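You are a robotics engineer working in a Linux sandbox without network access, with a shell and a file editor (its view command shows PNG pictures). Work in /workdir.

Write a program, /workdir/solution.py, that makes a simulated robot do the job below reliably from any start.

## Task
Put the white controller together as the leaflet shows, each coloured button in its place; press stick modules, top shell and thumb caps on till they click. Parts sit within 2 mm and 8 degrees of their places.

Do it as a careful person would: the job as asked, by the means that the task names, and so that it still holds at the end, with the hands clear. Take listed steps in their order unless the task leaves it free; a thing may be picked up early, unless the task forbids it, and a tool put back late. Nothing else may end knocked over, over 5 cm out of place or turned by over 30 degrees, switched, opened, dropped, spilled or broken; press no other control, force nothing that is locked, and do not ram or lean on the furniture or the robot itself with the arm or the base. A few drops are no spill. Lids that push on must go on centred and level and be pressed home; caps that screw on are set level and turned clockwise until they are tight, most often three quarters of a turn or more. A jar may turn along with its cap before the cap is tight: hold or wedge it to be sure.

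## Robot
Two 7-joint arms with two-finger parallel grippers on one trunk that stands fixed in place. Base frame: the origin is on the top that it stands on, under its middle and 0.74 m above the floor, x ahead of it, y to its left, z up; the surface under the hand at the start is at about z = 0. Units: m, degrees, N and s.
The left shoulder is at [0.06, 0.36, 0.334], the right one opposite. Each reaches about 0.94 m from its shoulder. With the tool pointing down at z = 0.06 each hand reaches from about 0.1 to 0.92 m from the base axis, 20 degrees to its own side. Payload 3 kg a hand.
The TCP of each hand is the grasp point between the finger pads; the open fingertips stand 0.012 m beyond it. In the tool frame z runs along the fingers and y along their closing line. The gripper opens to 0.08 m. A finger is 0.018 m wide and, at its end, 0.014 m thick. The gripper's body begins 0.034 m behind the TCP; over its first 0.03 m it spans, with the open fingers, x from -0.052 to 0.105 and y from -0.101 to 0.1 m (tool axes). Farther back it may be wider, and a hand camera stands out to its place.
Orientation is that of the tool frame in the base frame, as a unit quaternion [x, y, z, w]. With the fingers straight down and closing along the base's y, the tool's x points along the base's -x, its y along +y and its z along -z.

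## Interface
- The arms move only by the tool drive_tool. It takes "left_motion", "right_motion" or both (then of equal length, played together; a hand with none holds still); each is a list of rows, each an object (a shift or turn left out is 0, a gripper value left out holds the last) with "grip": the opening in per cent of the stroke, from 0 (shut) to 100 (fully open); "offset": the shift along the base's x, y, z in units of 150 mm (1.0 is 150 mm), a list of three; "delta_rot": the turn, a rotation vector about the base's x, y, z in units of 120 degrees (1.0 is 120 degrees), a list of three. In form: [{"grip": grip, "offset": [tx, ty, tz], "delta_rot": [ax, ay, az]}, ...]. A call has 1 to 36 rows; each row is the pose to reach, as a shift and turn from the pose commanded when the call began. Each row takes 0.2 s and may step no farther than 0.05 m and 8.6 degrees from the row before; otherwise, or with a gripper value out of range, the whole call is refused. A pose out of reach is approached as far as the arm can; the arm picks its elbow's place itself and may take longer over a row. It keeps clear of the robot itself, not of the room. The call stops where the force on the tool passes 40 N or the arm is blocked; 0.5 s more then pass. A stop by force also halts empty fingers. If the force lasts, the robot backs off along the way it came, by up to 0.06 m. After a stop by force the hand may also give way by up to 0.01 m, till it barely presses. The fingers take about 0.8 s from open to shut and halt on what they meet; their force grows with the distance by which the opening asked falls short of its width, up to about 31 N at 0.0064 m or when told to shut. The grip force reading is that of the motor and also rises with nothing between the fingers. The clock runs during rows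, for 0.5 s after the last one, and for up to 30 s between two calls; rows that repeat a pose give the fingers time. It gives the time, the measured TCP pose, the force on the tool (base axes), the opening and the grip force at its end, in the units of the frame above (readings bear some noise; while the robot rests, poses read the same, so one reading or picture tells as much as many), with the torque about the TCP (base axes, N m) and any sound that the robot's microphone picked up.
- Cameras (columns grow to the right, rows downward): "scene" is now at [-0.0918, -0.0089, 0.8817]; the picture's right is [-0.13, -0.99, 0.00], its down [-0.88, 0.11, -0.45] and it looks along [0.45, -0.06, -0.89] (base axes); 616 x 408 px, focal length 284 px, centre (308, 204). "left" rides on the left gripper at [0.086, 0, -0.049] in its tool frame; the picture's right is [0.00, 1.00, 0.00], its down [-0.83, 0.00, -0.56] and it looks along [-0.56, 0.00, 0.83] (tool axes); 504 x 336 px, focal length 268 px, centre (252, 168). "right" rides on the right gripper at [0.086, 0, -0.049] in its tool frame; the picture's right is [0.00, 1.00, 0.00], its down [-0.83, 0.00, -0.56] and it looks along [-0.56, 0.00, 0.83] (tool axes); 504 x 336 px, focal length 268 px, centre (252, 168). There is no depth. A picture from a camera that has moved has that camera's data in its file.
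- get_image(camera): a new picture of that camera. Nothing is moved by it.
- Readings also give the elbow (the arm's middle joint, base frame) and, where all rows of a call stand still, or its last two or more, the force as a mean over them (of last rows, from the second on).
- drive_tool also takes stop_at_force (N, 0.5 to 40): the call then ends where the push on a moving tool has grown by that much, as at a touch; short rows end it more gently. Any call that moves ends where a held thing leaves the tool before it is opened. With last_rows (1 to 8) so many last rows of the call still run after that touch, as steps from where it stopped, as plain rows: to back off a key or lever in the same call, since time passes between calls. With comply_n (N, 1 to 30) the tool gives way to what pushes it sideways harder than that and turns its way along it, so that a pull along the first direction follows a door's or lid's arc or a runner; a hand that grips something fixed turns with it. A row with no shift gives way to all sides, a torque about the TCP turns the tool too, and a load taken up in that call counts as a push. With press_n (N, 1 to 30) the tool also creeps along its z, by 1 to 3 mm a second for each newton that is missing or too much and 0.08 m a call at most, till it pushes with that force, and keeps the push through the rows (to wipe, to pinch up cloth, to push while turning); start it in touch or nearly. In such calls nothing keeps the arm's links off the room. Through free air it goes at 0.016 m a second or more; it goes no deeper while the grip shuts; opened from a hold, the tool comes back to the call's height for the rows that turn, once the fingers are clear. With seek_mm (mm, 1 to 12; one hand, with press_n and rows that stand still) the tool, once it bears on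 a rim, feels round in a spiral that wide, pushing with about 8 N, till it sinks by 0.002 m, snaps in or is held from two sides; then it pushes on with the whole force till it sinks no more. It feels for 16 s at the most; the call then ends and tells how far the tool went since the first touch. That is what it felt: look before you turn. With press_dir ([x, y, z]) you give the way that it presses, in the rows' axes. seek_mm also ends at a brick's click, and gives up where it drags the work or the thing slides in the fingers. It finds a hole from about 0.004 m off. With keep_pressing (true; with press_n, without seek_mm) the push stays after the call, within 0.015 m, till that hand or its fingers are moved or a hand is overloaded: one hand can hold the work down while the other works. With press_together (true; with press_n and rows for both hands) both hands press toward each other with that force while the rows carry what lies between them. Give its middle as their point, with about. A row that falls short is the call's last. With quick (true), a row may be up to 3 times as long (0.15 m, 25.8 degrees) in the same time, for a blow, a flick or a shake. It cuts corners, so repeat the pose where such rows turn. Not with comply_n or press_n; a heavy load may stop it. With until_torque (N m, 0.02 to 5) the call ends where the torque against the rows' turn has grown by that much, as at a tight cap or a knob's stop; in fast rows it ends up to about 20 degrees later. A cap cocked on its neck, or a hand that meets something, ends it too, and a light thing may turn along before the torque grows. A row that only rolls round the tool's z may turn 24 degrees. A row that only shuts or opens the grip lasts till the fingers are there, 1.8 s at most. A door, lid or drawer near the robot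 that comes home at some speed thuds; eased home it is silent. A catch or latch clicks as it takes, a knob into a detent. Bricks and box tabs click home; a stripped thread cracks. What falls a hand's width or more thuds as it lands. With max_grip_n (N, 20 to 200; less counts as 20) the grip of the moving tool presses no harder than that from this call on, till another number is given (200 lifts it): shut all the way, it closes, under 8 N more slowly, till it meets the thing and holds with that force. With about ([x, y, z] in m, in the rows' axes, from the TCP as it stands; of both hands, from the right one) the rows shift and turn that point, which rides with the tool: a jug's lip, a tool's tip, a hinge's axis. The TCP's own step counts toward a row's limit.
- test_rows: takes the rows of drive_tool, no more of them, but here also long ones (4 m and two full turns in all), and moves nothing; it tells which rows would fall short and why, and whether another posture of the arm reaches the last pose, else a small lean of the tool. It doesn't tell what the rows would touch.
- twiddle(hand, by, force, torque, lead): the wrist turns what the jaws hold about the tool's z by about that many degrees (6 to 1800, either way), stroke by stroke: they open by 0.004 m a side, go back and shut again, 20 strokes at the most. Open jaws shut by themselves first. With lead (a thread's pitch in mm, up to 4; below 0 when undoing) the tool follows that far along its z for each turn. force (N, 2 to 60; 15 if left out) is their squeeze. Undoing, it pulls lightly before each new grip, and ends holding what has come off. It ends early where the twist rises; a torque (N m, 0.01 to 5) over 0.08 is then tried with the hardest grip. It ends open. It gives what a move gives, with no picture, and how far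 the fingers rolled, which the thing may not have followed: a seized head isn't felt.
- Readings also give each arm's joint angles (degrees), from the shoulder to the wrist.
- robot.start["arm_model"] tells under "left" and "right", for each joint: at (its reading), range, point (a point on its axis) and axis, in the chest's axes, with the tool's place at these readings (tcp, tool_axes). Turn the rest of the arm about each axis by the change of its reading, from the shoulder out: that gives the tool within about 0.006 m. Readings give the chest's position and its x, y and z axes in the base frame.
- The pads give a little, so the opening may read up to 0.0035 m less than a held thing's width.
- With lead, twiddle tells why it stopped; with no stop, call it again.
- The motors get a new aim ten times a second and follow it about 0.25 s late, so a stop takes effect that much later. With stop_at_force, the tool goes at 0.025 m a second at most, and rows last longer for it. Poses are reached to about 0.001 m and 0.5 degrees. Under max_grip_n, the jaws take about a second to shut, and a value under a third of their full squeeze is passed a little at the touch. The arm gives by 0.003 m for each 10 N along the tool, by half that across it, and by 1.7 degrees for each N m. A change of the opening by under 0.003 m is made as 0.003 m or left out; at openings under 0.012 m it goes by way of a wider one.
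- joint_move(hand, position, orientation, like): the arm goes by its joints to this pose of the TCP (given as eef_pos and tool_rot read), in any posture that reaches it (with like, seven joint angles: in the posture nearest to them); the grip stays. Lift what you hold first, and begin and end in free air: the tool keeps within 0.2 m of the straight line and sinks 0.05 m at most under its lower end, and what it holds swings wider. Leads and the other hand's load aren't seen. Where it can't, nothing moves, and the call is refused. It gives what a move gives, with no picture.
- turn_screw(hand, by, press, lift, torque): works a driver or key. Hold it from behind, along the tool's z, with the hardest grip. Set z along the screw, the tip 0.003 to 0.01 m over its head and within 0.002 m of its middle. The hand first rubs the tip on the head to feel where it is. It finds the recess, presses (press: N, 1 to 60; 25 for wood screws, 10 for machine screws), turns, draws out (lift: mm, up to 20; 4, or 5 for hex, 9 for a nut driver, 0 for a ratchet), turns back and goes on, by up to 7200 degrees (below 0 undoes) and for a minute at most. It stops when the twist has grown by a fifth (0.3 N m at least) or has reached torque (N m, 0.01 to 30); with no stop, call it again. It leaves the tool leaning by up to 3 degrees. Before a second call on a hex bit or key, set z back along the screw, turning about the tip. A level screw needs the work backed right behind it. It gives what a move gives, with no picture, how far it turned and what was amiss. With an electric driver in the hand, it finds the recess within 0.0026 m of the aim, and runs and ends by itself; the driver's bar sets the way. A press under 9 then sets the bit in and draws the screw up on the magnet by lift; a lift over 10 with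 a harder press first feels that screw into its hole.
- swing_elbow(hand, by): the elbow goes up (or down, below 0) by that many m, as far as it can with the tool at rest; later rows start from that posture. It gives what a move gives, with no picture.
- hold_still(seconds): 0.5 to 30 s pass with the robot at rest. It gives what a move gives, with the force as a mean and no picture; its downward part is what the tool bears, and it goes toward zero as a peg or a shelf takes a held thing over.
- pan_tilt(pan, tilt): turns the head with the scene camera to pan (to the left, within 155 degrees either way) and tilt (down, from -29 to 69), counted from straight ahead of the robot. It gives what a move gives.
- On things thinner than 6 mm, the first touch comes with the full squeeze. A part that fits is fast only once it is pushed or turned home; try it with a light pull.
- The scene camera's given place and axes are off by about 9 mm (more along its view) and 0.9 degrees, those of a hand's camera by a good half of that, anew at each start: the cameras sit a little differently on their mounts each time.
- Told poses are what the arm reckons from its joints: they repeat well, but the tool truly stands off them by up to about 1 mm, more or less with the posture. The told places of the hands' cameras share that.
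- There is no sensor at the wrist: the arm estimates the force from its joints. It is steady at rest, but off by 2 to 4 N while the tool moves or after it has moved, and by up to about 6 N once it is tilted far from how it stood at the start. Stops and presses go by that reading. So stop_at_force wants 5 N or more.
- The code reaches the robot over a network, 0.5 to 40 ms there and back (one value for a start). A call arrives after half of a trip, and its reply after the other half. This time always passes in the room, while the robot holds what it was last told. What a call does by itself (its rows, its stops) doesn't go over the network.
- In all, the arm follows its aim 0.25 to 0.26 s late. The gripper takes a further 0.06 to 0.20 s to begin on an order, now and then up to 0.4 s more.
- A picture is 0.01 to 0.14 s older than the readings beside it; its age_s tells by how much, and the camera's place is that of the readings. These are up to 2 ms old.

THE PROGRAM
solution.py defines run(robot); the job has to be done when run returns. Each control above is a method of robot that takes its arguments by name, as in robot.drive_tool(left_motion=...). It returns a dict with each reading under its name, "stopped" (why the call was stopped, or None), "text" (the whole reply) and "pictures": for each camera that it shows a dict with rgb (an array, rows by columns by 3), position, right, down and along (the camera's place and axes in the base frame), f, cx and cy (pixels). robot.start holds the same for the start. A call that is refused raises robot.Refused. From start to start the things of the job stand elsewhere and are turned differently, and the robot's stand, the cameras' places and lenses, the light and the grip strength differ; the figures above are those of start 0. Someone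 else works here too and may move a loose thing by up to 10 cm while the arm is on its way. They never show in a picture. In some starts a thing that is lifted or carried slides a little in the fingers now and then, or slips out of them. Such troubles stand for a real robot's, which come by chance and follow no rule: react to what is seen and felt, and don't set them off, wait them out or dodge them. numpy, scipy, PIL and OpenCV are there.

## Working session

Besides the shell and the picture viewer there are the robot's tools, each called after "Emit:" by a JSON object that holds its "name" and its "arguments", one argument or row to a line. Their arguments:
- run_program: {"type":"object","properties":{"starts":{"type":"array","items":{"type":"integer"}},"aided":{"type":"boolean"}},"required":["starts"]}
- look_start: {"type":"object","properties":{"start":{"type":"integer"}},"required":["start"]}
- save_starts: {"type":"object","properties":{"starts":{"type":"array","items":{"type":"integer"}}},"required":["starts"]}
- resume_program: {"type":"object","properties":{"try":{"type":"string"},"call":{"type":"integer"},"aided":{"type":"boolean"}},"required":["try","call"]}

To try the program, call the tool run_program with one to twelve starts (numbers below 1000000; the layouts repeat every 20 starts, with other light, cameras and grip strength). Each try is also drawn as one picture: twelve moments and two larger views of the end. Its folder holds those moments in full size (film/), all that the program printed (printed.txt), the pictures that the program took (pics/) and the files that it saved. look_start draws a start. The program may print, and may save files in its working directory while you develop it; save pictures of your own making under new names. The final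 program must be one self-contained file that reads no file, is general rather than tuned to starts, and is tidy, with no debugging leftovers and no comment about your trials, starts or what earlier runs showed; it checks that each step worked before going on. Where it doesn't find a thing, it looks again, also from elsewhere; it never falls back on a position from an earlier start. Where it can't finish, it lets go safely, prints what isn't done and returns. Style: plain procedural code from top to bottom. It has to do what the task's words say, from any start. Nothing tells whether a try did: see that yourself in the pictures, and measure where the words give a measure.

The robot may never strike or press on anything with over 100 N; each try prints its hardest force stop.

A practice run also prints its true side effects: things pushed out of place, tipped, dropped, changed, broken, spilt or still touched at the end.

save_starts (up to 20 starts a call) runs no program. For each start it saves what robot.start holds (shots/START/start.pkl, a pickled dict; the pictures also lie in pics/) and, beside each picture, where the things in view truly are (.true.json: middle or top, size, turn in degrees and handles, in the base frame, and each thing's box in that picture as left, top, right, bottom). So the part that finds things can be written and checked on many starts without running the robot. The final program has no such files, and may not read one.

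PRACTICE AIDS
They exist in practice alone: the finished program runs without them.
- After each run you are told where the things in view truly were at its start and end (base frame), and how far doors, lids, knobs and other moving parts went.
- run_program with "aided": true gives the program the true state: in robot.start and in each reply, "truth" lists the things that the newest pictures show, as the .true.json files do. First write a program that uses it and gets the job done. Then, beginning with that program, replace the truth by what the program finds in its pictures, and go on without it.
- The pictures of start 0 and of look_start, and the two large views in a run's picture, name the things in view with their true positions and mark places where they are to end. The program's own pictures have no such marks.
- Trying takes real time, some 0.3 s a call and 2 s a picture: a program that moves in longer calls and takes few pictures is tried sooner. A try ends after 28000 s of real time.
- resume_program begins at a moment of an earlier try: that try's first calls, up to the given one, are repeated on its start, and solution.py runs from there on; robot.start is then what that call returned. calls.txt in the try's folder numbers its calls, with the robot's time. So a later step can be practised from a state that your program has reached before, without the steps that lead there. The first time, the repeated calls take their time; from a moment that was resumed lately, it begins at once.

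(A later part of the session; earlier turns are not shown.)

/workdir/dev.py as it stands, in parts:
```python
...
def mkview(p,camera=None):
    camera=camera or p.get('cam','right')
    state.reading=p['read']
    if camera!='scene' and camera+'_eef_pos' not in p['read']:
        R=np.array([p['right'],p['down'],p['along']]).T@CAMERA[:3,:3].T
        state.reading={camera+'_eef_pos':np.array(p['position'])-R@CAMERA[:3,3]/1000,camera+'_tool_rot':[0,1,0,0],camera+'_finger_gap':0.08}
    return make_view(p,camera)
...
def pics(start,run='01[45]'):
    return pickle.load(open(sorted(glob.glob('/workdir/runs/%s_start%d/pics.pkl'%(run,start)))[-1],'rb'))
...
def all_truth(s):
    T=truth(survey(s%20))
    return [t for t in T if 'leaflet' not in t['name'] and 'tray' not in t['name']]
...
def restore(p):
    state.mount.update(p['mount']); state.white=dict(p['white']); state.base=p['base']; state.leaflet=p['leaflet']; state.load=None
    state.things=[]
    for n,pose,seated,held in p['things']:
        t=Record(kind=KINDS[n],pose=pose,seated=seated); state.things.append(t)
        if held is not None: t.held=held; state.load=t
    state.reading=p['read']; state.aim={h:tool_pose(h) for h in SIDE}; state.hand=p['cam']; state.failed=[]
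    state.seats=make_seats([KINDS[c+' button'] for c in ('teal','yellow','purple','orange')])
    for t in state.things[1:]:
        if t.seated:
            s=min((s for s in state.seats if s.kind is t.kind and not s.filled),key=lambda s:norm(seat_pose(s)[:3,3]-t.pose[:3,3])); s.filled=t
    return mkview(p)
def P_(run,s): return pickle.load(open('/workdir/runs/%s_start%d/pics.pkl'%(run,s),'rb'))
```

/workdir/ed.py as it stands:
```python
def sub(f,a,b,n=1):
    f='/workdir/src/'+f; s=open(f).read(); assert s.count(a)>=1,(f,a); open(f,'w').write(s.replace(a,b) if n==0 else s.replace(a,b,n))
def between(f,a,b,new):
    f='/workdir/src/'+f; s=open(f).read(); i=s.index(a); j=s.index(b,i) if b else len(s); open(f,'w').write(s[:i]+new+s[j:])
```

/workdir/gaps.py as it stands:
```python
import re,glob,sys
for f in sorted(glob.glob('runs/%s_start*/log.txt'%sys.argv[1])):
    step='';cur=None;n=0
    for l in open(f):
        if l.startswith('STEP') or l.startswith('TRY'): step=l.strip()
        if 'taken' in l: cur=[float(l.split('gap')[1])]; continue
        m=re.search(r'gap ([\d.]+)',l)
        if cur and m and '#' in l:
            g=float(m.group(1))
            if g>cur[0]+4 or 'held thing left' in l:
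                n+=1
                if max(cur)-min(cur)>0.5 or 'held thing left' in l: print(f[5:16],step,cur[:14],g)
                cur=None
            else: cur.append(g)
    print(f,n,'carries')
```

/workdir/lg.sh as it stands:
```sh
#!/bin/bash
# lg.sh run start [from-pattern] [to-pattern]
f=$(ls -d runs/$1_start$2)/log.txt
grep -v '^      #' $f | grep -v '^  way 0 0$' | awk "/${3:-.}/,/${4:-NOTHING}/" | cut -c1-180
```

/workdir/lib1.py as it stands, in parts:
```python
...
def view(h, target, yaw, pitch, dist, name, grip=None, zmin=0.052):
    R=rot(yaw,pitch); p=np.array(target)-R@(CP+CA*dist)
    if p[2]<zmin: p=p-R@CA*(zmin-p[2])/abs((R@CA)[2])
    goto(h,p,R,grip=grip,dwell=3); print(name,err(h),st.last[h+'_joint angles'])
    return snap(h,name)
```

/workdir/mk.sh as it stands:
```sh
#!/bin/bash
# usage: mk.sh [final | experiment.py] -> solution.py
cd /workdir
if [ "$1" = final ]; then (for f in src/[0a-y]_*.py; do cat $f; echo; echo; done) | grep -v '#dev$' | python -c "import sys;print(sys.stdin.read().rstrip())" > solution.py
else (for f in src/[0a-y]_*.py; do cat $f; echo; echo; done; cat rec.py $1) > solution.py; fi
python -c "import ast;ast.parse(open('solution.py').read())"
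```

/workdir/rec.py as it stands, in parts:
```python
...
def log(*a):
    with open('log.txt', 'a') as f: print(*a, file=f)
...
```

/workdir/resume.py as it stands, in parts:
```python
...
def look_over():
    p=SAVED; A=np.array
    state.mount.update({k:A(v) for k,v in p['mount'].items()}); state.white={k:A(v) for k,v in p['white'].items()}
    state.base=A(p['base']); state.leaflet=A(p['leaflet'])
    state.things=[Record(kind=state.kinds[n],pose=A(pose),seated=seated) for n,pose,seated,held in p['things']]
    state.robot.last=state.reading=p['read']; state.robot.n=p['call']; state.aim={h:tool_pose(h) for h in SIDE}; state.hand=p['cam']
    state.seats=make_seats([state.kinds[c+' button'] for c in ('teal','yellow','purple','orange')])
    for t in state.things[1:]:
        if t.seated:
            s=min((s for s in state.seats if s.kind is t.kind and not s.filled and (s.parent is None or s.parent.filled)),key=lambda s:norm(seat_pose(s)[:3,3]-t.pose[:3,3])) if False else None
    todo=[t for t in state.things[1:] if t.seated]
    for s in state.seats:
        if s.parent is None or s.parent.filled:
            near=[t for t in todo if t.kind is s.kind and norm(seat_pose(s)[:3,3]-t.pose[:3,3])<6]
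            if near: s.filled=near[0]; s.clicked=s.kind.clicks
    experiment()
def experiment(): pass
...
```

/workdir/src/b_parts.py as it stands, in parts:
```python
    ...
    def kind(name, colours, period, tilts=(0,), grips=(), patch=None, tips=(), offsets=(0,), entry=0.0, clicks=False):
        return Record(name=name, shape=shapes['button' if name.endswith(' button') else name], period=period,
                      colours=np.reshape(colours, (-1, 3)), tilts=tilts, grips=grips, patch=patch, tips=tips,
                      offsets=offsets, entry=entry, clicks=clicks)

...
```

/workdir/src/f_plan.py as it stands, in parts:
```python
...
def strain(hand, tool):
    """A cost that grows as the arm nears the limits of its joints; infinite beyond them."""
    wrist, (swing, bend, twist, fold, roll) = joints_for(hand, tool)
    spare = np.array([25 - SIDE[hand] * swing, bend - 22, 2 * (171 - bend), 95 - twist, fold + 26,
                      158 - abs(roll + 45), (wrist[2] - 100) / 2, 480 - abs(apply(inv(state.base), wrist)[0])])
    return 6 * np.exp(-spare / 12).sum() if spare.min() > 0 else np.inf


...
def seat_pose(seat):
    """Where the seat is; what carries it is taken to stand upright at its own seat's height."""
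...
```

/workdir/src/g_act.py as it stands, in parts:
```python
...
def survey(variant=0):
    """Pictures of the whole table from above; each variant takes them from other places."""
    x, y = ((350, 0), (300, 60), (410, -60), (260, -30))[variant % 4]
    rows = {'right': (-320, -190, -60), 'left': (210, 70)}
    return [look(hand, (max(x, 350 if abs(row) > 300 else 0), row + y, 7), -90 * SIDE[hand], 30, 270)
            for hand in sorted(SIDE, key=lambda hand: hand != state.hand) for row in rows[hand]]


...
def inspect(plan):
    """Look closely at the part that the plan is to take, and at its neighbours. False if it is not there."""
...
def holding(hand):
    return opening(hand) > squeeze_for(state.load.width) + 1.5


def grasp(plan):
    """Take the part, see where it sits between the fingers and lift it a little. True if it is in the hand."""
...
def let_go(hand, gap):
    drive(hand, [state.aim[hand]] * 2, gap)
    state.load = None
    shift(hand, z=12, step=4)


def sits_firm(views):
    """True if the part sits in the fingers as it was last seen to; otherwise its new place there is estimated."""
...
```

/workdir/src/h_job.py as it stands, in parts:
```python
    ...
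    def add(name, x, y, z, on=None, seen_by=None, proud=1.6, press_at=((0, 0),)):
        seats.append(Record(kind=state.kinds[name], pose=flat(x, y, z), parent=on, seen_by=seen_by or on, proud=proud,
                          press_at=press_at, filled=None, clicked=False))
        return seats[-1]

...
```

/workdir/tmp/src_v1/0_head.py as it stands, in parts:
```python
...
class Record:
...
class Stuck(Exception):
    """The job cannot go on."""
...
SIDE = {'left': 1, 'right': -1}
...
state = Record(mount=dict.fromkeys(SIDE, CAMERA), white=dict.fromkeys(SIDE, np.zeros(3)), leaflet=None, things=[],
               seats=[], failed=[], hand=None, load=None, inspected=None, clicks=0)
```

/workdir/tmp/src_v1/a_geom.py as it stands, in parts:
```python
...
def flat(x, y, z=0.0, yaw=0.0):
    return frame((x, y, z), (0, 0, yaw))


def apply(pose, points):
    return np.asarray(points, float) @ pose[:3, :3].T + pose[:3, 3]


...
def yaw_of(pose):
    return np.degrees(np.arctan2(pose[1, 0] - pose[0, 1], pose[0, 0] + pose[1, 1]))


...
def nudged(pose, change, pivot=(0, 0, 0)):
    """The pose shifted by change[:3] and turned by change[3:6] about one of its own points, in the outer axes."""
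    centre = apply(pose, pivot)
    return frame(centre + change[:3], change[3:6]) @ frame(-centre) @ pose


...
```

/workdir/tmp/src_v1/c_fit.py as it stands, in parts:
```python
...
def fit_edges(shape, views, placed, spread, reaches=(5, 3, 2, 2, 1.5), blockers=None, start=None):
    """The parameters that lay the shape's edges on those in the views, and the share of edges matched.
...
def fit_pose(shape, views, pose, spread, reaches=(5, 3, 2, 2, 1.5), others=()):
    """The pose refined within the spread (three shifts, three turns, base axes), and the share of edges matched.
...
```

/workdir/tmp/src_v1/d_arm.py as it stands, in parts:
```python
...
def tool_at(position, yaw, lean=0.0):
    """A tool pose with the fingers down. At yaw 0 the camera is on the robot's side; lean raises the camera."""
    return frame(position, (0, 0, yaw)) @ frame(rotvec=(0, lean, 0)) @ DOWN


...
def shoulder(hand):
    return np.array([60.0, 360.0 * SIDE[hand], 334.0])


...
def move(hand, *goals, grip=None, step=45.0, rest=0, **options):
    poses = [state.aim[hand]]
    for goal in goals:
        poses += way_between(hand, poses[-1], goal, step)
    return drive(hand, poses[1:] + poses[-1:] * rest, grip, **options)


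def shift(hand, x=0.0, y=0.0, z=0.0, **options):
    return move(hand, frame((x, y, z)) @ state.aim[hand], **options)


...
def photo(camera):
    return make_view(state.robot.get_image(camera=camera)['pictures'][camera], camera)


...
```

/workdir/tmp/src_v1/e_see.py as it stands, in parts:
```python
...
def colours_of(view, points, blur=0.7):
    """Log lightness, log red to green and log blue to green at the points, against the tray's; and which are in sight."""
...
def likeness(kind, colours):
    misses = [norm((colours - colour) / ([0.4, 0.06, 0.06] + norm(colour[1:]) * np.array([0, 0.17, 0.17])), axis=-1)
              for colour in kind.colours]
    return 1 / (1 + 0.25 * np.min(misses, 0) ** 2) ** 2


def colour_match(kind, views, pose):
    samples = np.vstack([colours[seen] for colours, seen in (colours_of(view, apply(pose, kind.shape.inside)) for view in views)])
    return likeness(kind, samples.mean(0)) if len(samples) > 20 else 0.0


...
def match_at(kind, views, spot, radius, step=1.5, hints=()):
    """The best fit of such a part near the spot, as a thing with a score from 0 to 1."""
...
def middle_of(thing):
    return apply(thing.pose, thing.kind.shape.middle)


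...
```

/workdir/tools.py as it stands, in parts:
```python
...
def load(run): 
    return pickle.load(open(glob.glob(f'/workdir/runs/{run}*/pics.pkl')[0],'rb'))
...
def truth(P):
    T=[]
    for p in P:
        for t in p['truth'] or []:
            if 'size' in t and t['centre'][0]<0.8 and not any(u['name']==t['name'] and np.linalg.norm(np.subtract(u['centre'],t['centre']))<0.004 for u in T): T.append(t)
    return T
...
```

```bash
cd /workdir && grep -E "STEP|touch|taken|held|CHECK" runs/019_start10/log.txt | head -32 | cut -c1-120; cat > t5.py <<'EOF'
from dev import *
import sys
P=P_(sys.argv[1],int(sys.argv[2]))
for p in P:
    if p['name'] in('hover','retry','put') :
        v=restore(p); t=state.load
        if t is None: continue
        def placed(values,view): return inv(state.mount[view.camera])@nudged(t.held,values,t.kind.shape.middle)
        vals,m=fit_edges(t.kind.shape,[v],placed,[0.1,0.1,3,1,3,1],(5,3,2,1.5))
        vals2,m2=fit_edges(t.kind.shape,[v],placed,[3,0.1,3,1,3,1],(5,3,2,1.5))
        print(p['call'],p['name'],t.kind.name,vals,'%.2f'%m,vals2,'%.2f'%m2)
EOF
python t5.py 019 10
```

```text
STEP battery t=78
  taken 0.80 [ 0.21 -0.14  0.06] gap 44.8
  held 0.74 [-0.   -0.04  0.07] [0.03 0.11 0.11]
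      #71 r touch [335.5  29.5  25.7] err [ 0.  -0.2 -0.3] F [0.7, -0.4, 6.5] gap 44.8 [  34   27   17  138  -26   17 -1
  CHECK battery 0.81 [-0.22 -0.03 -0.13] [ 0.81 -0.03  0.06] False
STEP motor t=123
  taken 0.72 [-0.39 -0.07  0.05] gap 18.5
  held 0.61 [-0.14 -0.02  0.05] [-0.   -0.08 -0.08]
  taken 0.56 [-0.83 -0.12 -0.  ] gap 18.8
  held 0.63 [0.11 0.02 0.02] [-0.14 -0.04 -0.19]
      #116 r touch [290.6  89.1  38.1] err [0.2 0.3 4.7] F [0.0, 1.9, 1.6] gap 18.8 [  48   27   13  134  -17   20 -165]
  held 0.65 [ 0.02  0.04 -0.  ] [-0.05 -0.03 -0.01]
      #120 r touch [290.5  88.9  37.8] err [ 0.1 -0.1  4.4] F [0.5, 1.7, 2.1] gap 18.8 [  47   27   13  134  -16   20 -1
  held 0.68 [-0.01 -0.02 -0.01] [-0.04 -0.01 -0.06]
      #125 r touch [290.6  89.5  38.3] err [0.2 0.3 4.9] F [-0.7, 1.1, 1.9] gap 18.4 [  48   27   13  134  -17   20 -164
  held 0.58 [0.41 0.02 0.02] [-0.02 -0.01 -0.09]
      #129 r touch [290.5  89.5  34.1] err [0.1 0.6 0.7] F [0.0, 0.9, 3.0] gap 18.4 [  47   28   13  134  -17   19 -164]
  CHECK motor 0.60 [-0.2  -0.05  0.3 ] [-0.39 -0.63  1.15] False
STEP motor t=223
  taken 0.61 [ 0.05 -0.28 -0.02] gap 19.0
  held 0.58 [-0.03 -0.04 -0.01] [-0.    0.1   0.01]
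  taken 0.59 [-0.55 -0.09  0.01] gap 18.7
  held 0.60 [0.09 0.   0.03] [0.01 0.11 0.99]
      #197 r touch [289.7 -28.4  32.5] err [0.1 0.1 0.3] F [-1.5, 0.8, 0.9] gap 18.7 [  41   19   10  152  -21   10 -110
  CHECK motor 0.59 [-0.    0.62  1.1 ] [-0.3  -0.28 -2.24] False
STEP board t=328
  taken 0.51 [-1.23  0.05 -0.11] gap 45.0
      #215 r drive  [271.3 227.7  57.2] err [-54.4 150.9 -17.3] F [0.1, 1.7, 1.7] gap 38.6 [  67   37    3  110   -3   3
  taken 0.46 [-0.96 -0.29 -0.13] gap 45.0
      #245 r drive  [287.1 184.6  62.5] err [-38.1 106.8 -12. ] F [0.5, 1.8, 0.9] gap 38.2 [  73   32   -5  118    6   3
  taken 0.41 [0.9  0.19 0.01] gap 45.0
      #274 r drive  [336.   55.6  78. ] err [-2.2  5.7 -1.2] F [-0.5, 1.4, 1.0] gap 38.2 [ 82  21 -23 137  21  25 -54] {
63 hover battery [-0.01 -0.01  0.    0.04  0.46 -0.04] 0.68 [-1.18  0.03  0.81  0.17 -0.4   0.23] 0.77
65 hover battery [-0.02  0.    0.1   0.11 -0.01  0.06] 0.84 [-0.45  0.01  0.38  0.1  -0.26  0.05] 0.87
90 put motor [-0.01  0.   -0.01 -0.01 -0.35 -0.05] 0.60 [-0.96  0.    0.47 -0.   -0.52  0.02] 0.69
108 hover motor [-0.   -0.01  0.1  -0.34 -0.35 -0.16] 0.62 [-0.07 -0.01  0.14 -0.29 -0.36 -0.14] 0.62
110 hover motor [ 0.02  0.01  0.07 -0.14 -0.6  -0.03] 0.65 [ 0.42  0.01 -0.16 -0.34 -0.53 -0.04] 0.67
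118 retry motor [ 0.01  0.01 -0.01 -0.12 -0.87  0.01] 0.67 [ 0.16  0.01 -0.1  -0.18 -0.81 -0.02] 0.67
122 retry motor [ 0.01 -0.01 -0.02 -0.22 -0.62 -0.09] 0.70 [ 0.09 -0.01 -0.07 -0.24 -0.57 -0.1 ] 0.70
127 retry motor [-0.02  0.02  0.53 -0.03  1.14  0.01] 0.65 [-0.57  0.01  0.86  0.09  1.12  0.09] 0.67
177 put motor [-0.01 -0.01  0.1   0.05  1.07 -0.06] 0.60 [-0.32 -0.01  0.28  0.09  1.1  -0.09] 0.61
193 hover motor [-0.02 -0.    0.11  0.13  0.43  0.76] 0.60 [-0.97  0.    0.82  0.11  0.04  0.73] 0.64
195 hover motor [-0.01  0.02  0.2  -0.11  1.05  0.8 ] 0.66 [-0.23  0.03  0.34 -0.18  0.95  0.8 ] 0.66
```

```bash
cd /workdir && cat > t6.py <<'EOF'
from dev import *
import sys,glob
# close views: edge match and colour of the part looked at
for f in sorted(glob.glob('runs/019_start*/pics.pkl'))+['runs/020_start10/pics.pkl']:
    P=pickle.load(open(f,'rb')); done=set()
    for k in range(len(P)-2):
        a,b,c=P[k:k+3]
        if a['name']=='pick' and b['name']=='pick' and b['call']-a['call']==2 and c['name']=='grasp':
            va=restore(a); vb=restore(b); restore(c); t=state.load; state.load=None
            if t.kind.name in done: continue
            done.add(t.kind.name)
            pose,m=fit_pose(t.kind.shape,[va,vb],t.pose,[1,1,.3,.3,.3,1],(3,2,1.5))
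            S=[col[s] for col,s in (colours_of(v,apply(pose,t.kind.shape.inside)) for v in (va,vb))]
            print(f[5:16],b['cam'][0],'%-14s'%t.kind.name,'m %.2f'%m,'c %.2f'%colour_match(t.kind,[va,vb],pose),np.vstack(S).mean(0),t.kind.colours[0])
EOF
python t6.py > tmp/t6.txt; sort -k3,4 -s tmp/t6.txt | cut -c1-100
```

```text
019_start0/ r battery        m 0.81 c 0.97 [-0.3  -0.44  0.41] [-0.3  -0.4   0.42]
019_start1/ r battery        m 0.79 c 0.81 [-0.32 -0.31  0.36] [-0.3  -0.4   0.42]
019_start0/ r board          m 0.60 c 0.86 [-0.7  -0.52 -0.3 ] [-0.6  -0.6  -0.34]
019_start1/ l board          m 0.62 c 0.70 [-0.95 -0.63 -0.32] [-0.6  -0.6  -0.34]
019_start1/ l module         m 0.56 c 0.70 [-0.4  -0.   -0.09] [-0.05  0.01 -0.08]
019_start0/ r motor          m 0.63 c 0.83 [-0.31  0.16 -0.31] [-0.25  0.2  -0.45]
019_start1/ l motor          m 0.63 c 0.57 [-0.63  0.18 -0.36] [-0.25  0.2  -0.45]Traceback (most recent call last):
  File "/workdir/t6.py", line 9, in <module>
    va=restore(a); vb=restore(b); restore(c); t=state.load; state.load=None
  File "/workdir/dev.py", line 82, in restore
    s=min((s for s in state.seats if s.kind is t.kind and not s.filled),key=lambda s:norm(seat_pose(s)[:3,3]-t.pose[:3,3])); s.filled=t
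  File "/workdir/dev.py", line 82, in <lambda>
    s=min((s for s in state.seats if s.kind is t.kind and not s.filled),key=lambda s:norm(seat_pose(s)[:3,3]-t.pose[:3,3])); s.filled=t
                                                                                          ~~~~~~~~~^^^
  File "/workdir/src/f_plan.py", line 78, in seat_pose
    carrier = seat.parent.filled.pose
              ^^^^^^^^^^^^^^^^^^^^^^^
AttributeError: 'NoneType' object has no attribute 'pose'
```

```bash
cd /workdir && python - <<'EOF'
s=open('dev.py').read()
a=s.index("    for t in state.things[1:]:\n        if t.seated:"); b=s.index("    return mkview(p)")
s=s[:a]+"""    for s in state.seats:
        if s.parent is None or s.parent.filled:
            near=[t for t in state.things[1:] if t.seated and t.kind is s.kind and norm(seat_pose(s)[:3,3]-t.pose[:3,3])<6]
            if near: s.filled=near[0]
"""+s[b:]
open('dev.py','w').write(s)
EOF
cat > t6.py <<'EOF'
from dev import *
import sys,glob
# close views: edge match and colour of the part looked at
for f in sorted(glob.glob('runs/019_start*/pics.pkl'))+['runs/020_start10/pics.pkl']:
    P=pickle.load(open(f,'rb')); done=set()
    for k in range(len(P)-2):
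        a,b,c=P[k:k+3]
        if a['name']=='pick' and b['name']=='pick' and b['call']-a['call']==2:
            va=restore(a); vb=restore(b); t=min(state.things[1:],key=lambda t:norm((middle_of(t)-vb.told[:3,3])[:2])-t.kind.shape.radius/3)
            if t.kind.name in done: continue
            done.add(t.kind.name)
            s=match_at(t.kind,[va,vb],middle_of(t),12,1.0 if t.kind.shape.radius<40 else 2,[t.pose]); pose=s.pose
            S=[col[s] for col,s in (colours_of(v,apply(pose,t.kind.shape.inside)) for v in (va,vb))]
            cm=colour_match(t.kind,[va,vb],pose)
            print(f[5:16],b['cam'][0],'%-14s'%t.kind.name.replace(' ','_'),b['call'],'m %.2f'%(s.score/cm**.5),'c %.2f'%cm,np.vstack(S).mean(0))
EOF
time python t6.py > tmp/t6.txt; sort -k3,3 -s tmp/t6.txt | cut -c10-100 | awk '{printf "%s%s", $0, (NR%2?"   | ":"\n")}' | tr -s ' '
```

```text
0/ r battery 56 m 0.81 c 0.97 [-0.3 -0.44 0.42] | 1/ r battery 57 m 0.79 c 0.81 [-0.32 -0.31 0.37]
10 r battery 55 m 0.73 c 0.76 [-0.54 -0.47 0.44] | 11 r battery 60 m 0.76 c 0.96 [-0.32 -0.36 0.39]
12 r battery 58 m 0.76 c 0.82 [-0.4 -0.49 0.45] | 2/ r battery 59 m 0.78 c 0.86 [-0.39 -0.48 0.45]
3/ r battery 56 m 0.64 c 0.57 [-0.76 -0.42 0.41] | 4/ r battery 58 m 0.56 c 0.86 [-0.23 -0.32 0.38]
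5/ r battery 56 m 0.71 c 0.94 [-0.44 -0.41 0.42] | 6/ r battery 56 m 0.73 c 0.84 [-0.38 -0.48 0.45]
7/ r battery 56 m 0.67 c 0.90 [-0.48 -0.39 0.41] | 8/ r battery 56 m 0.68 c 0.88 [-0.45 -0.45 0.43]
10 r battery 253 m 0.82 c 0.33 [ 0.21 -0.24 0.33] | 0/ r board 156 m 0.60 c 0.89 [-0.71 -0.54 -0.31]
1/ l board 186 m 0.62 c 0.70 [-0.95 -0.63 -0.33] | 10 r board 208 m 0.64 c 0.98 [-0.65 -0.59 -0.31]
11 r board 137 m 0.56 c 0.86 [-0.47 -0.68 -0.31] | 12 r board 140 m 0.59 c 0.50 [-0.74 -0.4 -0.26]
2/ r board 136 m 0.61 c 0.53 [-0.78 -0.41 -0.26] | 3/ r board 279 m 0.43 c 0.55 [-0.87 -0.44 -0.29]
4/ r board 174 m 0.58 c 0.86 [-0.78 -0.66 -0.34] | 5/ r board 131 m 0.60 c 0.44 [-0.71 -0.37 -0.25]
6/ r board 211 m 0.38 c 0.44 [-0.84 -0.38 -0.27] | 7/ r board 148 m 0.53 c 0.84 [-0.6 -0.51 -0.28]
8/ r board 133 m 0.59 c 0.57 [-0.78 -0.42 -0.28] | 10 r board 214 m 0.44 c 0.47 [-0.87 -0.4 -0.27]
1/ l button_pad 370 m 0.63 c 0.39 [-0.45 0.03 -0.09] | 12 l button_pad 283 m 0.56 c 0.33 [-0.53 0.02 -0.09]
2/ r button_pad 248 m 0.63 c 0.96 [ 0.26 0.02 -0.08] | 3/ l button_pad 490 m 0.47 c 0.07 [-1.15 0.03 -0.11]
4/ l button_pad 343 m 0.62 c 0.46 [-0.4 0.02 -0.08] | 5/ l button_pad 370 m 0.67 c 0.15 [-0.86 0.01 -0.08]
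8/ l button_pad 277 m 0.71 c 0.63 [-0.25 0.02 -0.08] | 1/ l cap 635 m 0.70 c 0.82 [-1.5 0.03 -0.02]
12 l cap 471 m 0.59 c 0.96 [-1.2 0.02 -0.01] | 4/ l cap 634 m 0.69 c 0.98 [-1.23 0.03 -0.01]
8/ l cap 442 m 0.75 c 0.95 [-1.23 0.02 -0. ] | 1/ r direction_pad 280 m 0.59 c 0.51 [-1.1 0.04 -0.06]
11 l direction_pad 302 m 0.63 c 0.40 [-1.4 0.02 -0.02] | 12 l direction_pad 257 m 0.56 c 0.79 [-1.07 0.01 0.01]
2/ l direction_pad 221 m 0.63 c 0.69 [-1.14 0. 0.01] | 3/ r direction_pad 409 m 0.56 c 0.86 [-0.71 0.02 -0.03]
4/ r direction_pad 297 m 0.50 c 0.65 [-1.15 0. 0.03] | 5/ l direction_pad 256 m 0.58 c 0.14 [-1.81 0.02 -0.03]
6/ l direction_pad 390 m 0.66 c 0.26 [-1.58 0.02 -0.01] | 7/ l direction_pad 250 m 0.36 c 0.11 [-1.89 0.04 -0.06]
8/ l direction_pad 227 m 0.68 c 0.54 [-1.27 0.01 -0.01] | 10 r direction_pad 271 m 0.76 c 0.83 [-0.56 0.01 0. ]
1/ l module 213 m 0.56 c 0.70 [-0.4 -0. -0.09] | 11 r module 165 m 0.74 c 0.62 [-0.34 -0.17 -0.21]
12 r module 166 m 0.65 c 0.78 [-0.28 -0.17 -0.18] | 2/ r module 163 m 0.64 c 0.93 [-0.11 -0.01 -0.09]
3/ r module 304 m 0.55 c 0.63 [-0.36 -0.02 -0.12] | 4/ l module 203 m 0.62 c 0.66 [-0.37 -0.18 -0.18]
5/ r module 158 m 0.63 c 0.89 [-0.14 -0.01 -0.1 ] | 6/ l module 261 m 0.60 c 0.84 [-0.24 -0.16 -0.17]
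7/ r module 174 m 0.57 c 0.84 [-0.23 -0.02 -0.09] | 8/ l module 159 m 0.69 c 0.52 [-0.46 -0.19 -0.19]
10 r module 251 m 0.58 c 0.99 [-0.13 -0.13 -0.16] | 0/ r motor 100 m 0.62 c 0.83 [-0.31 0.16 -0.31]
1/ l motor 110 m 0.63 c 0.58 [-0.63 0.19 -0.37] | 10 r motor 82 m 0.59 c 0.93 [-0.1 0.12 -0.1 ]
11 l motor 86 m 0.56 c 0.71 [-0.43 0.19 -0.35] | 12 r motor 87 m 0.52 c 0.83 [-0.46 0.24 -0.49]
2/ r motor 86 m 0.57 c 0.87 [-0.46 0.21 -0.44] | 3/ r motor 82 m 0.51 c 0.76 [-0.55 0.21 -0.47]
4/ r motor 80 m 0.50 c 0.96 [-0.35 0.2 -0.47] | 5/ r motor 79 m 0.54 c 0.91 [-0.4 0.22 -0.48]
6/ r motor 79 m 0.07 c 0.23 [ 0.12 -0. -0. ] | 7/ r motor 79 m 0.51 c 0.64 [-0.62 0.22 -0.49]
8/ r motor 80 m 0.51 c 0.98 [-0.23 0.18 -0.43] | 1/ l orange_button 480 m 0.76 c 0.37 [-0.52 0.69 -1.04]
12 l orange_button 411 m 0.66 c 0.71 [-0.86 0.64 -0.82] | 4/ l orange_button 559 m 0.59 c 0.61 [-0.69 0.66 -0.92]
8/ r orange_button 384 m 0.74 c 0.94 [-0.69 0.66 -0.74] | 1/ l purple_button 453 m 0.76 c 0.47 [-1.06 0.35 0.7 ]
12 l purple_button 376 m 0.60 c 0.94 [-0.65 0.32 0.67] | 4/ l purple_button 534 m 0.66 c 0.81 [-0.75 0.34 0.7 ]
8/ r purple_button 355 m 0.73 c 0.96 [-0.63 0.29 0.61] | 1/ l teal_button 396 m 0.76 c 0.67 [-1.03 -0.7 -0.01]
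12 l teal_button 309 m 0.61 c 0.75 [-0.73 -0.86 0. ] | 4/ l teal_button 381 m 0.71 c 0.42 [-0.6 -0.99 0. ]
8/ l teal_button 304 m 0.79 c 0.42 [-0.63 -0.99 0. ] | 1/ l top_shell 507 m 0.83 c 0.84 [ 0.06 0.04 -0.08]
12 r top_shell 437 m 0.75 c 0.99 [ 0.29 0.04 -0.08] | 4/ l top_shell 609 m 0.71 c 0.69 [-0.06 0.04 -0.08]
8/ l top_shell 411 m 0.81 c 0.49 [-0.21 0.04 -0.09] | 1/ l yellow_button 424 m 0.67 c 0.53 [-0.67 0.26 -1.54]
12 l yellow_button 343 m 0.64 c 0.70 [-0.62 0.26 -1.46] | 4/ l yellow_button 507 m 0.55 c 0.51 [-0.63 0.27 -1.57]
8/ l yellow_button 331 m 0.60 c 0.78 [-0.58 0.27 -1.42] | 
real	0m38.248s
user	0m37.913s
sys	0m0.512s
```

```bash
cd /workdir && python - <<'EOF'
from ed import *
between('e_see.py','def likeness','def behind_leaflet','''def likeness(kind, colours, shaded=False):
    """How like the kind's the colours are, from 0 to 1; in the shade of the hand they are less sure."""
    shade, doubt = ((-0.3, 0, 0), (1.1, 0.09, 0.09)) if shaded else ((0, 0, 0), (0.4, 0.06, 0.06))
    misses = [norm((colours - colour - shade) / (doubt + norm(colour[1:]) * np.array([0, 0.17, 0.17])), axis=-1)
              for colour in kind.colours]
    return 1 / (1 + 0.25 * np.min(misses, 0) ** 2) ** 2


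def colour_match(kind, views, pose):
    sights = [colours_of(view, apply(pose, kind.shape.inside)) for view in views]
    samples = np.vstack([colours[seen] for colours, seen in sights])
    shaded = min(view.told[2, 3] for view in views) < 110
    return likeness(kind, samples.mean(0), shaded) if len(samples) > 20 else 0.0


''')
EOF
cat > exp/board.py <<'EOF'
def experiment():
    thing=[t for t in state.things if t.kind.name=='board'][0]; kind=thing.kind
    for hand,tip,offset in (('right',-0.6,26),('right',-0.6,0),('right',0.9,20),('left',0.9,20),('left',-0.6,20),('left',0.9,0)):
        for _ in range(2):
            level=flat(*thing.pose[:3,3],yaw_of(thing.pose))
            opts=[(strain(hand,level@h),k,h) for k,h in enumerate(flat(0,0,0,turn-90)@tool_at((o,0,tip+12),0) for turn in (90,270) for o in (offset,-offset))]
            hold=min(opts,key=lambda o:(round(min(o[0],99)),o[1]))[2]
            plan=Record(hand=hand,thing=thing,width=46.3,gap=56.3,tool=level@hold,held=inv(hold),turn=None)
            if _==0 and not inspect(plan): raise Stuck('not seen')
        log('TRY',hand,tip,offset,state.reading['t'])
        if not grasp(plan): continue
        log('grip force',state.reading[hand+'_gripper_force'])
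        for k in range(3):
            if holding(hand): shift(hand,z=12,step=25)
            if holding(hand): shift(hand,x=20,step=25); shift(hand,x=-20,step=25)
            if holding(hand): move(hand,nudged(state.aim[hand],np.array([0,0,0,0,0,-20.])),state.aim[hand])
            if holding(hand): shift(hand,z=-12,step=25)
            if holding(hand): sits_firm([photo(hand)])
        log('STILL' if holding(hand) else 'LOST',state.reading['t'])
        if holding(hand): shift(hand,z=-10,step=3,stop_at_force=7)
        let_go(hand,56.3)
    raise Stuck('end')
EOF
python resume.py 019 10 208 exp/board.py
```

```text
resume at call 208 pick
```

Emit:
{"name": "resume_program", "arguments": {
  "try": "019_start10",
  "call": 208
}}

```text
start 10: the program ran to its end; ended at 456 s after 105 calls; force stops 1, the hardest at 40 N; side effects: none; picture: runs/021_start10/film.png
truly, at the start (base frame, m): rumble motor middle [0.47, -0.041, 0.019], turned 1.0 degrees; rumble motor middle [0.498, 0.015, 0.01], turned 88.0 degrees; controller battery middle [0.409, -0.15, 0.011], turned -118.0 degrees; controller board middle [0.262, 0.212, 0.011], turned 78.0 degrees; button pad middle [0.449, -0.279, 0.003], turned -110.0 degrees; teal button middle [0.472, -0.128, 0.016], turned -125.0 degrees; direction pad middle [0.375, -0.324, 0.009], turned 89.0 degrees; stick module middle [0.313, -0.1, 0.018], turned -90.0 degrees; stick module middle [0.314, -0.138, 0.015], turned -113.0 degrees; top shell middle [0.397, 0.21, 0.016], turned -90.0 degrees; thumb cap middle [0.257, -0.1, 0.014], turned -90.0 degrees; thumb cap middle [0.258, -0.159, 0.014], turned 56.0 degrees; controller leaflet middle [0.621, 0.038, 0.133], turned -91.0 degrees; seal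 tester power switch middle [0.855, -0.155, 0.198], turned to -12.0 degrees (shut -12.0, open 12.0); work tray middle [0.345, 0.03, 0.008], turned -90.0 degrees; lower shell middle [0.316, 0.03, 0.017], turned -90.0 degrees
truly, at the end (base frame, m): rumble motor middle [0.29, 0.089, 0.022], turned -88.0 degrees; rumble motor middle [0.29, -0.028, 0.022], turned -91.0 degrees; controller battery middle [0.334, 0.03, 0.014], turned -90.0 degrees; controller board middle [0.283, 0.214, 0.011], turned 78.0 degrees; button pad middle [0.449, -0.279, 0.003], turned -110.0 degrees; yellow button middle [0.46, 0.078, 0.016], turned -139.0 degrees; purple button middle [0.468, 0.208, 0.016], turned -36.0 degrees; orange button middle [0.406, 0.056, 0.016], turned -36.0 degrees; teal button middle [0.472, -0.128, 0.016], turned -125.0 degrees; direction pad middle [0.375, -0.324, 0.009], turned 89.0 degrees; stick module middle [0.313, -0.1, 0.018], turned -90.0 degrees; stick module middle [0.314, -0.138, 0.015], turned -111.0 degrees; top shell middle [0.397, 0.21, 0.016], turned -90.0 degrees; thumb cap middle [0.257, -0.1, 0.014], turned -90.0 degrees; thumb cap middle [0.258, -0.159, 0.014], turned 56.0 degrees; controller leaflet middle [0.621, 0.038, 0.133], turned -91.0 degrees
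truly, parts that move: seal tester power switch turns from -12 (shut) to 12 (open) degrees: -12 at the start, -12 to -12 on the way, -12 at the end
Not finished: not seen - still to be put in: board, module, module, direction pad, button pad, teal button, yellow button, purple button, orange button, top shell, cap, cap
```

```bash
cd /workdir && ./lg.sh 021 10; python gaps.py 021; grep -B4 taken runs/021_start10/log.txt | cut -c1-130
```

```text
  seen board [261.97 212.08   9.96] moved [0.55 0.15 0.  ] tilt 0.0 yaw 77 score 0.36
TRY right -0.6 26 346.1
  taken 0.43 [ 0.2  -0.36 -0.15] gap 45.2
grip force 34.3
  held 0.43 [ 0.03 -0.02 -0.03] [-0.12  0.03 -0.04]
  held 0.44 [ 0.    0.   -0.02] [-0.04 -0.01  0.03]
  held 0.43 [ 0.   -0.   -0.01] [-0.04  0.    0.02]
STILL 366.8
  seen board [262.12 211.49   9.96] moved [ 0.15 -0.59  0.  ] tilt 0.0 yaw 78 score 0.45
TRY right -0.6 0 373.5
  taken 0.44 [-0.21 -0.52 -0.18] gap 44.8
grip force 28.3
  held 0.44 [0.13 0.02 0.03] [0.2  0.4  0.07]
  held 0.47 [-0.09 -0.    0.04] [0.18 0.2  0.03]
  held 0.47 [-0.06 -0.02  0.05] [ 0.13 -0.01  0.05]
STILL 393.9
  seen board [262.55 211.53   9.96] moved [0.43 0.04 0.  ] tilt 0.0 yaw 78 score 0.44
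TRY right 0.9 20 401.3
  taken 0.36 [-0.28 -0.21 -0.28] gap 45.0
grip force 34.5
LOST 410.1
  way 2 3
TRY left 0.9 20 426.4
  way 0 1
  GRASP FAILED [ 0.01 -0.17 -5.79] 56.0
  way 0 1
TRY left -0.6 20 436.4
  way 0 1
  GRASP FAILED [ 0.62 -0.2  -6.99] 56.0
  seen board [274.78 211.81   9.21] moved [12.23  0.28 -0.75] tilt 12.6 yaw 70 score 0.19
STUCK not seen
  way 2 2
021_start10 TRY right 0.9 20 401.3 [45.0, 45.0, 45.0, 46.1] 38.2
runs/021_start10/log.txt 3 carries
      #215 r drive  [268.2 237.5  32.9] err [ 0.3  0.1 -0.1] F [-0.4, 3.7, 1.3] gap 56.8 [ 79  41  -9 107  11  33 -14] {'hardest p
      #216 r drive {'stop_at_force': 8} [268.2 237.5  22.8] err [ 0.3  0.1 -0.5] F [-1.0, 2.9, 1.5] gap 56.8 [ 79  42  -8 106  11 
      #217 r drive {'stop_at_force': 8} [268.2 237.4  19.3] err [ 0.3 -0.   1. ] F [-1.5, 1.5, 4.9] gap 56.8 [ 79  43  -8 106  11 
      #218 r drive  [267.6 237.8  19. ] err [-0.3  0.4  0.7] F [-2.6, 2.2, 4.1] gap 45.2 [ 79  43  -8 106  11  32 -14] {'hardest p
  taken 0.43 [ 0.2  -0.36 -0.15] gap 45.2
--
      #246 r drive  [262.1 212.3  33.5] err [-0.2  0.9  0.5] F [0.8, 2.6, 0.3] gap 56.2 [ 78  38  -8 113   9  30 -14] {'hardest pr
      #247 r drive {'stop_at_force': 8} [262.3 211.5  23.1] err [-0.   0.1 -0.2] F [0.4, 2.4, 1.2] gap 56.2 [ 78  39  -7 112   9  
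      #248 r drive {'stop_at_force': 8} [262.3 212.1  19. ] err [-0.   0.7  0.7] F [0.6, 1.9, 2.1] gap 56.2 [ 78  40  -7 112   9  
      #249 r drive  [262.4 212.1  19. ] err [0.1 0.7 0.7] F [0.1, 0.0, 5.9] gap 44.8 [ 78  40  -7 112   9  28 -14] {'hardest press
  taken 0.44 [-0.21 -0.52 -0.18] gap 44.8
--
      #277 r drive  [266.3 231.5  33. ] err [-0.6  0.5 -0. ] F [-0.6, 1.9, 0.9] gap 56.8 [ 79  40  -8 108  10  32 -14] {'hardest p
      #278 r drive {'stop_at_force': 8} [266.7 231.3  24.5] err [-0.2  0.3 -0.3] F [-0.4, 1.3, 0.6] gap 56.8 [ 79  41  -8 108  11 
      #279 r drive {'stop_at_force': 8} [266.6 231.4  20.3] err [-0.3  0.4  0.5] F [-0.8, 1.3, 0.5] gap 56.8 [ 79  42  -8 108  11 
      #280 r drive  [266.7 231.4  20.3] err [-0.2  0.4  0.5] F [-0.7, 1.3, 0.5] gap 45.0 [ 79  42  -8 108  11  31 -14] {'hardest p
  taken 0.36 [-0.28 -0.21 -0.28] gap 45.0
```

```bash
cd /workdir && sed -n '/LOST 410/,$p' runs/021_start10/log.txt | cut -c1-250 | sed "s/{'hardest press of base, t': '52 N'}//; s/'hardest press of base, t': '52 N',//"; cat > t7.py <<'EOF'
from dev import *
for s in range(20):
    T=truth(survey(s)); out=[]
    sh=[t for t in T if t['name']=='lower shell'][0]
    for t in all_truth(s):
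        c=1000*np.array(t['centre'])
        d=[norm((c-shoulder(h))[:2]) for h in SIDE]
        if min(d)<260 or c[0]>480 or abs(c[1]-1000*sh['centre'][1])>340: out.append('%s(%d,%d,t%d)%d'%(t['name'].replace('controller ','')[:11],c[0],c[1],t['tilt'],min(d)))
    print(s,np.round(1000*np.array(sh['centre'][:2])),' '.join(out))
EOF
python t7.py
```

```text
LOST 410.1
      #286 r drive  [280.1 231.3  41.1] err [ 0.3 -0.1 -0.1] F [-0.2, 1.4, 0.1] gap 56.2 [ 78  40  -8 108  10  33 -15] 
      #287 r drive  [279.3 231.6  53.4] err [-0.5  0.2  0.2] F [-0.9, 1.0, 0.1] gap 56.2 [ 78  38  -8 108   9  34 -14] 
  way 0 0
      #288 r drive  [ 459.8 -202.8  352. ] err [-40.2  97.2 -68. ] F [-0.3, 1.5, 0.1] gap 80.0 [ 52 -24 -28 138 -12  64 -19] {'stopped': 'stopped in r', 'the right forearm leant ': '',  'stopped in row 19 (right': '
      #289 r elbow [ 459.8 -202.7  351.9] err [-40.2  97.3 -68.1] F [-0.5, 1.7, 0.2] gap 80.0 [ 35 -22 -13 138  -5  63 -25] {'right hand out of reach,': 'row 1', 'hardest press of base, t': '52 N'}
  way 2 3
      #290 l drive  [329.7 247.5  88.4] err [ 0.3 -0.1 -0.2] F [-0.4, -1.2, 1.0] gap 56.0 [-19  -8  51 174  28  13  77] 
      #291 l drive  [281.4 266.8  63. ] err [ 6.1 -3.4  2. ] F [-1.0, -1.3, -0.3] gap 56.0 [-44 -37  99 174  90  36  44] {'left hand out of reach, ': 'row 2 (row 2: joint 4 at its end (1 is at the shoulder); short by 0.00', 'hardest press of base, t'
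      #292 l elbow [281.7 266.7  63.1] err [ 6.4 -3.5  2.1] F [-1.0, -0.3, 0.2] gap 56.0 [-45 -32  98 174  88  32  45] {'left hand out of reach, ': 'row 1', 'hardest press of base, t': '52 N'}
TRY left 0.9 20 426.4
  way 0 1
      #293 l drive  [266.5 231.3  49.9] err [-0.4  0.3  0.1] F [0.3, -0.4, -0.2] gap 56.0 [-44 -32 106 172  93  30  50] 
      #294 l elbow [266.8 231.8  50. ] err [-0.1  0.8  0.2] F [0.9, -0.8, -0.7] gap 56.0 [-73 -11 128 172  82   8  52] {'left hand out of reach, ': 'row 1', 'hardest press of base, t': '52 N'}
      #295 l drive  [266.8 231.8  50. ] err [-0.1  0.8  0.2] F [0.9, -0.8, -0.6] gap 56.0 [-73 -11 128 172  82   9  52] 
      #296 l drive {'stop_at_force': 8} [267.1 231.   25.6] err [ 0.2 -0.   0.8] F [-0.3, -1.0, 0.0] gap 56.0 [-77 -22 135 167 100  15  38] {'stopped': 'stopped in r',  'stopped in row 5 (left h': 'the force on the 
  GRASP FAILED [ 0.01 -0.17 -5.79] 56.0
      #297 l drive  [267.1 231.1  25.6] err [0.  0.1 0. ] F [-0.3, -1.1, 0.0] gap 56.0 [-77 -22 135 167 100  15  38] 
      #298 l drive  [267.4 231.5  37.6] err [0.3 0.5 0. ] F [-1.1, -0.5, -0.8] gap 56.0 [-76 -17 132 169  93  12  43] 
  way 0 1
      #299 l drive  [274.8 259.5  59.1] err [ -0.5 -10.7  -1.9] F [-1.2, -1.1, -1.1] gap 56.0 [-46 -27 101 174  88  26  46] {'left hand out of reach, ': 'row 4 (row 4: joint 4 at its end (1 is at the shoulder); short by 0.01', 'hardest press of base,
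      #300 l elbow [274.9 259.4  59.1] err [ -0.4 -10.8  -1.9] F [-0.8, -0.9, -0.6] gap 56.0 [-46 -26 101 174  88  26  46] {'left hand out of reach, ': 'row 1', 'hardest press of base, t': '52 N'}
TRY left -0.6 20 436.4
  way 0 1
      #301 l drive  [267.1 230.8  48.9] err [ 0.2 -0.2  0.6] F [-0.2, -1.3, 0.6] gap 56.0 [-48 -28 108 171  92  26  49] 
      #302 l elbow [266.9 231.5  48.2] err [-0.   0.5 -0.1] F [0.5, -0.6, 0.5] gap 56.0 [-82 -10 137 172  81   7  52] {'left hand out of reach, ': 'row 1', 'hardest press of base, t': '52 N'}
      #303 l drive  [266.9 231.5  48.1] err [-0.   0.5 -0.2] F [0.5, -0.7, 0.5] gap 56.0 [-82 -10 137 172  81   7  52] 
      #304 l drive {'stop_at_force': 8} [267.  230.4  25.3] err [ 0.1 -0.6  2. ] F [0.7, -1.6, 2.5] gap 56.0 [-83 -20 140 166 100  12  36] {'stopped': 'stopped in r',  'stopped in row 5 (left h': 'the force on the t
  GRASP FAILED [ 0.62 -0.2  -6.99] 56.0
      #305 l drive  [266.9 230.5  25.4] err [-0.1  0.1  0.1] F [0.7, -1.7, 2.5] gap 56.0 [-83 -20 140 166 100  12  36] 
      #306 l drive  [266.6 230.9  36.6] err [-0.4  0.5 -0.7] F [-0.6, -0.2, 0.2] gap 56.0 [-82 -16 139 169  93  10  42] 
  way 0 0
      #307 l drive  [271.1 251.6  60.9] err [-0.   1.  -0.1] F [-0.3, -1.2, -0.4] gap 56.0 [-41 -34  99 174  90  34  49] 
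      #308 l elbow [271.2 251.5  60.9] err [ 0.1  0.9 -0.1] F [-0.3, -1.1, -0.5] gap 56.0 [-41 -34  99 174  90  34  49] {'left hand out of reach, ': 'row 1', 'hardest press of base, t': '52 N'}
      #310 l drive  [262.5 212.5  33.2] err [-0.3  1.   0.2] F [0.4, 0.1, 0.1] gap 56.0 [-47 -37 114 168  98  34  50] 
  seen board [274.78 211.81   9.21] moved [12.23  0.28 -0.75] tilt 12.6 yaw 70 score 0.19
STUCK not seen
  way 2 2
      #312 l drive  [434.1 429.2 419.8] err [ 0.3  0.6 -0.2] F [-0.2, -0.7, -0.1] gap 80.0 [-33 -35  18 137  11  76 -65] 
      #313 l drive  [500.  420.8 420.1] err [0.  0.8 0.1] F [0.0, -0.3, 0.8] gap 80.0 [-33 -23  22 128   9  74 -60] 
0 [316.  30.] board(272,227,t0)250 button pad(482,-224,t16)443 direction p(196,-236,t0)184
1 [316. -70.] button pad(277,-406,t0)221 direction p(348,-424,t0)295 thumb cap(257,-200,t0)253 thumb cap(257,-250,t0)225
2 [316.  30.] button pad(487,-226,t15)447 orange butt(487,105,t0)497 teal button(483,-92,t0)500
3 [316.  30.] button pad(281,-248,t16)247
4 [316.  30.] rumble moto(499,-18,t90)556 direction p(485,-192,t25)457 orange butt(487,233,t0)445
5 [316.  30.] rumble moto(488,-27,t0)542 direction p(300,-321,t0)243
6 [316.  30.] rumble moto(504,-17,t90)561 button pad(222,-289,t0)176 yellow butt(489,229,t0)448 direction p(163,-251,t0)149
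7 [316.  30.] rumble moto(486,-135,t0)481 orange butt(486,-49,t0)527
8 [316.  30.] button pad(247,-239,t0)222 direction p(499,-258,t0)450
9 [316.  30.] button pad(264,-331,t0)206 purple butt(489,-34,t0)538 orange butt(483,-162,t0)467
10 [316.  30.] rumble moto(498,15,t90)557 board(262,212,t0)250 direction p(375,-324,t0)317
11 [266.  30.] board(225,200,t0)229 button pad(158,-276,t0)129 direction p(384,-312,t0)327 thumb cap(207,-150,t0)256
12 [316. -20.] button pad(280,-364,t0)220 orange butt(489,-26,t0)543 thumb cap(257,-200,t0)253
13 [316.  30.] rumble moto(503,-123,t90)502 board(255,217,t0)241
14 [316.  30.] orange butt(486,-46,t0)529
15 [316.  30.] button pad(236,-208,t0)232 orange butt(484,15,t90)546
16 [316.  30.] rumble moto(491,96,t90)505
17 [316.  30.] purple butt(484,-45,t90)528
18 [266.  30.] board(233,214,t0)226 direction p(276,-244,t28)245 thumb cap(207,-150,t0)256
19 [266.  30.] board(209,186,t0)229 button pad(283,-280,t0)236 direction p(180,-196,t0)203 thumb cap(207,-150,t0)256
```

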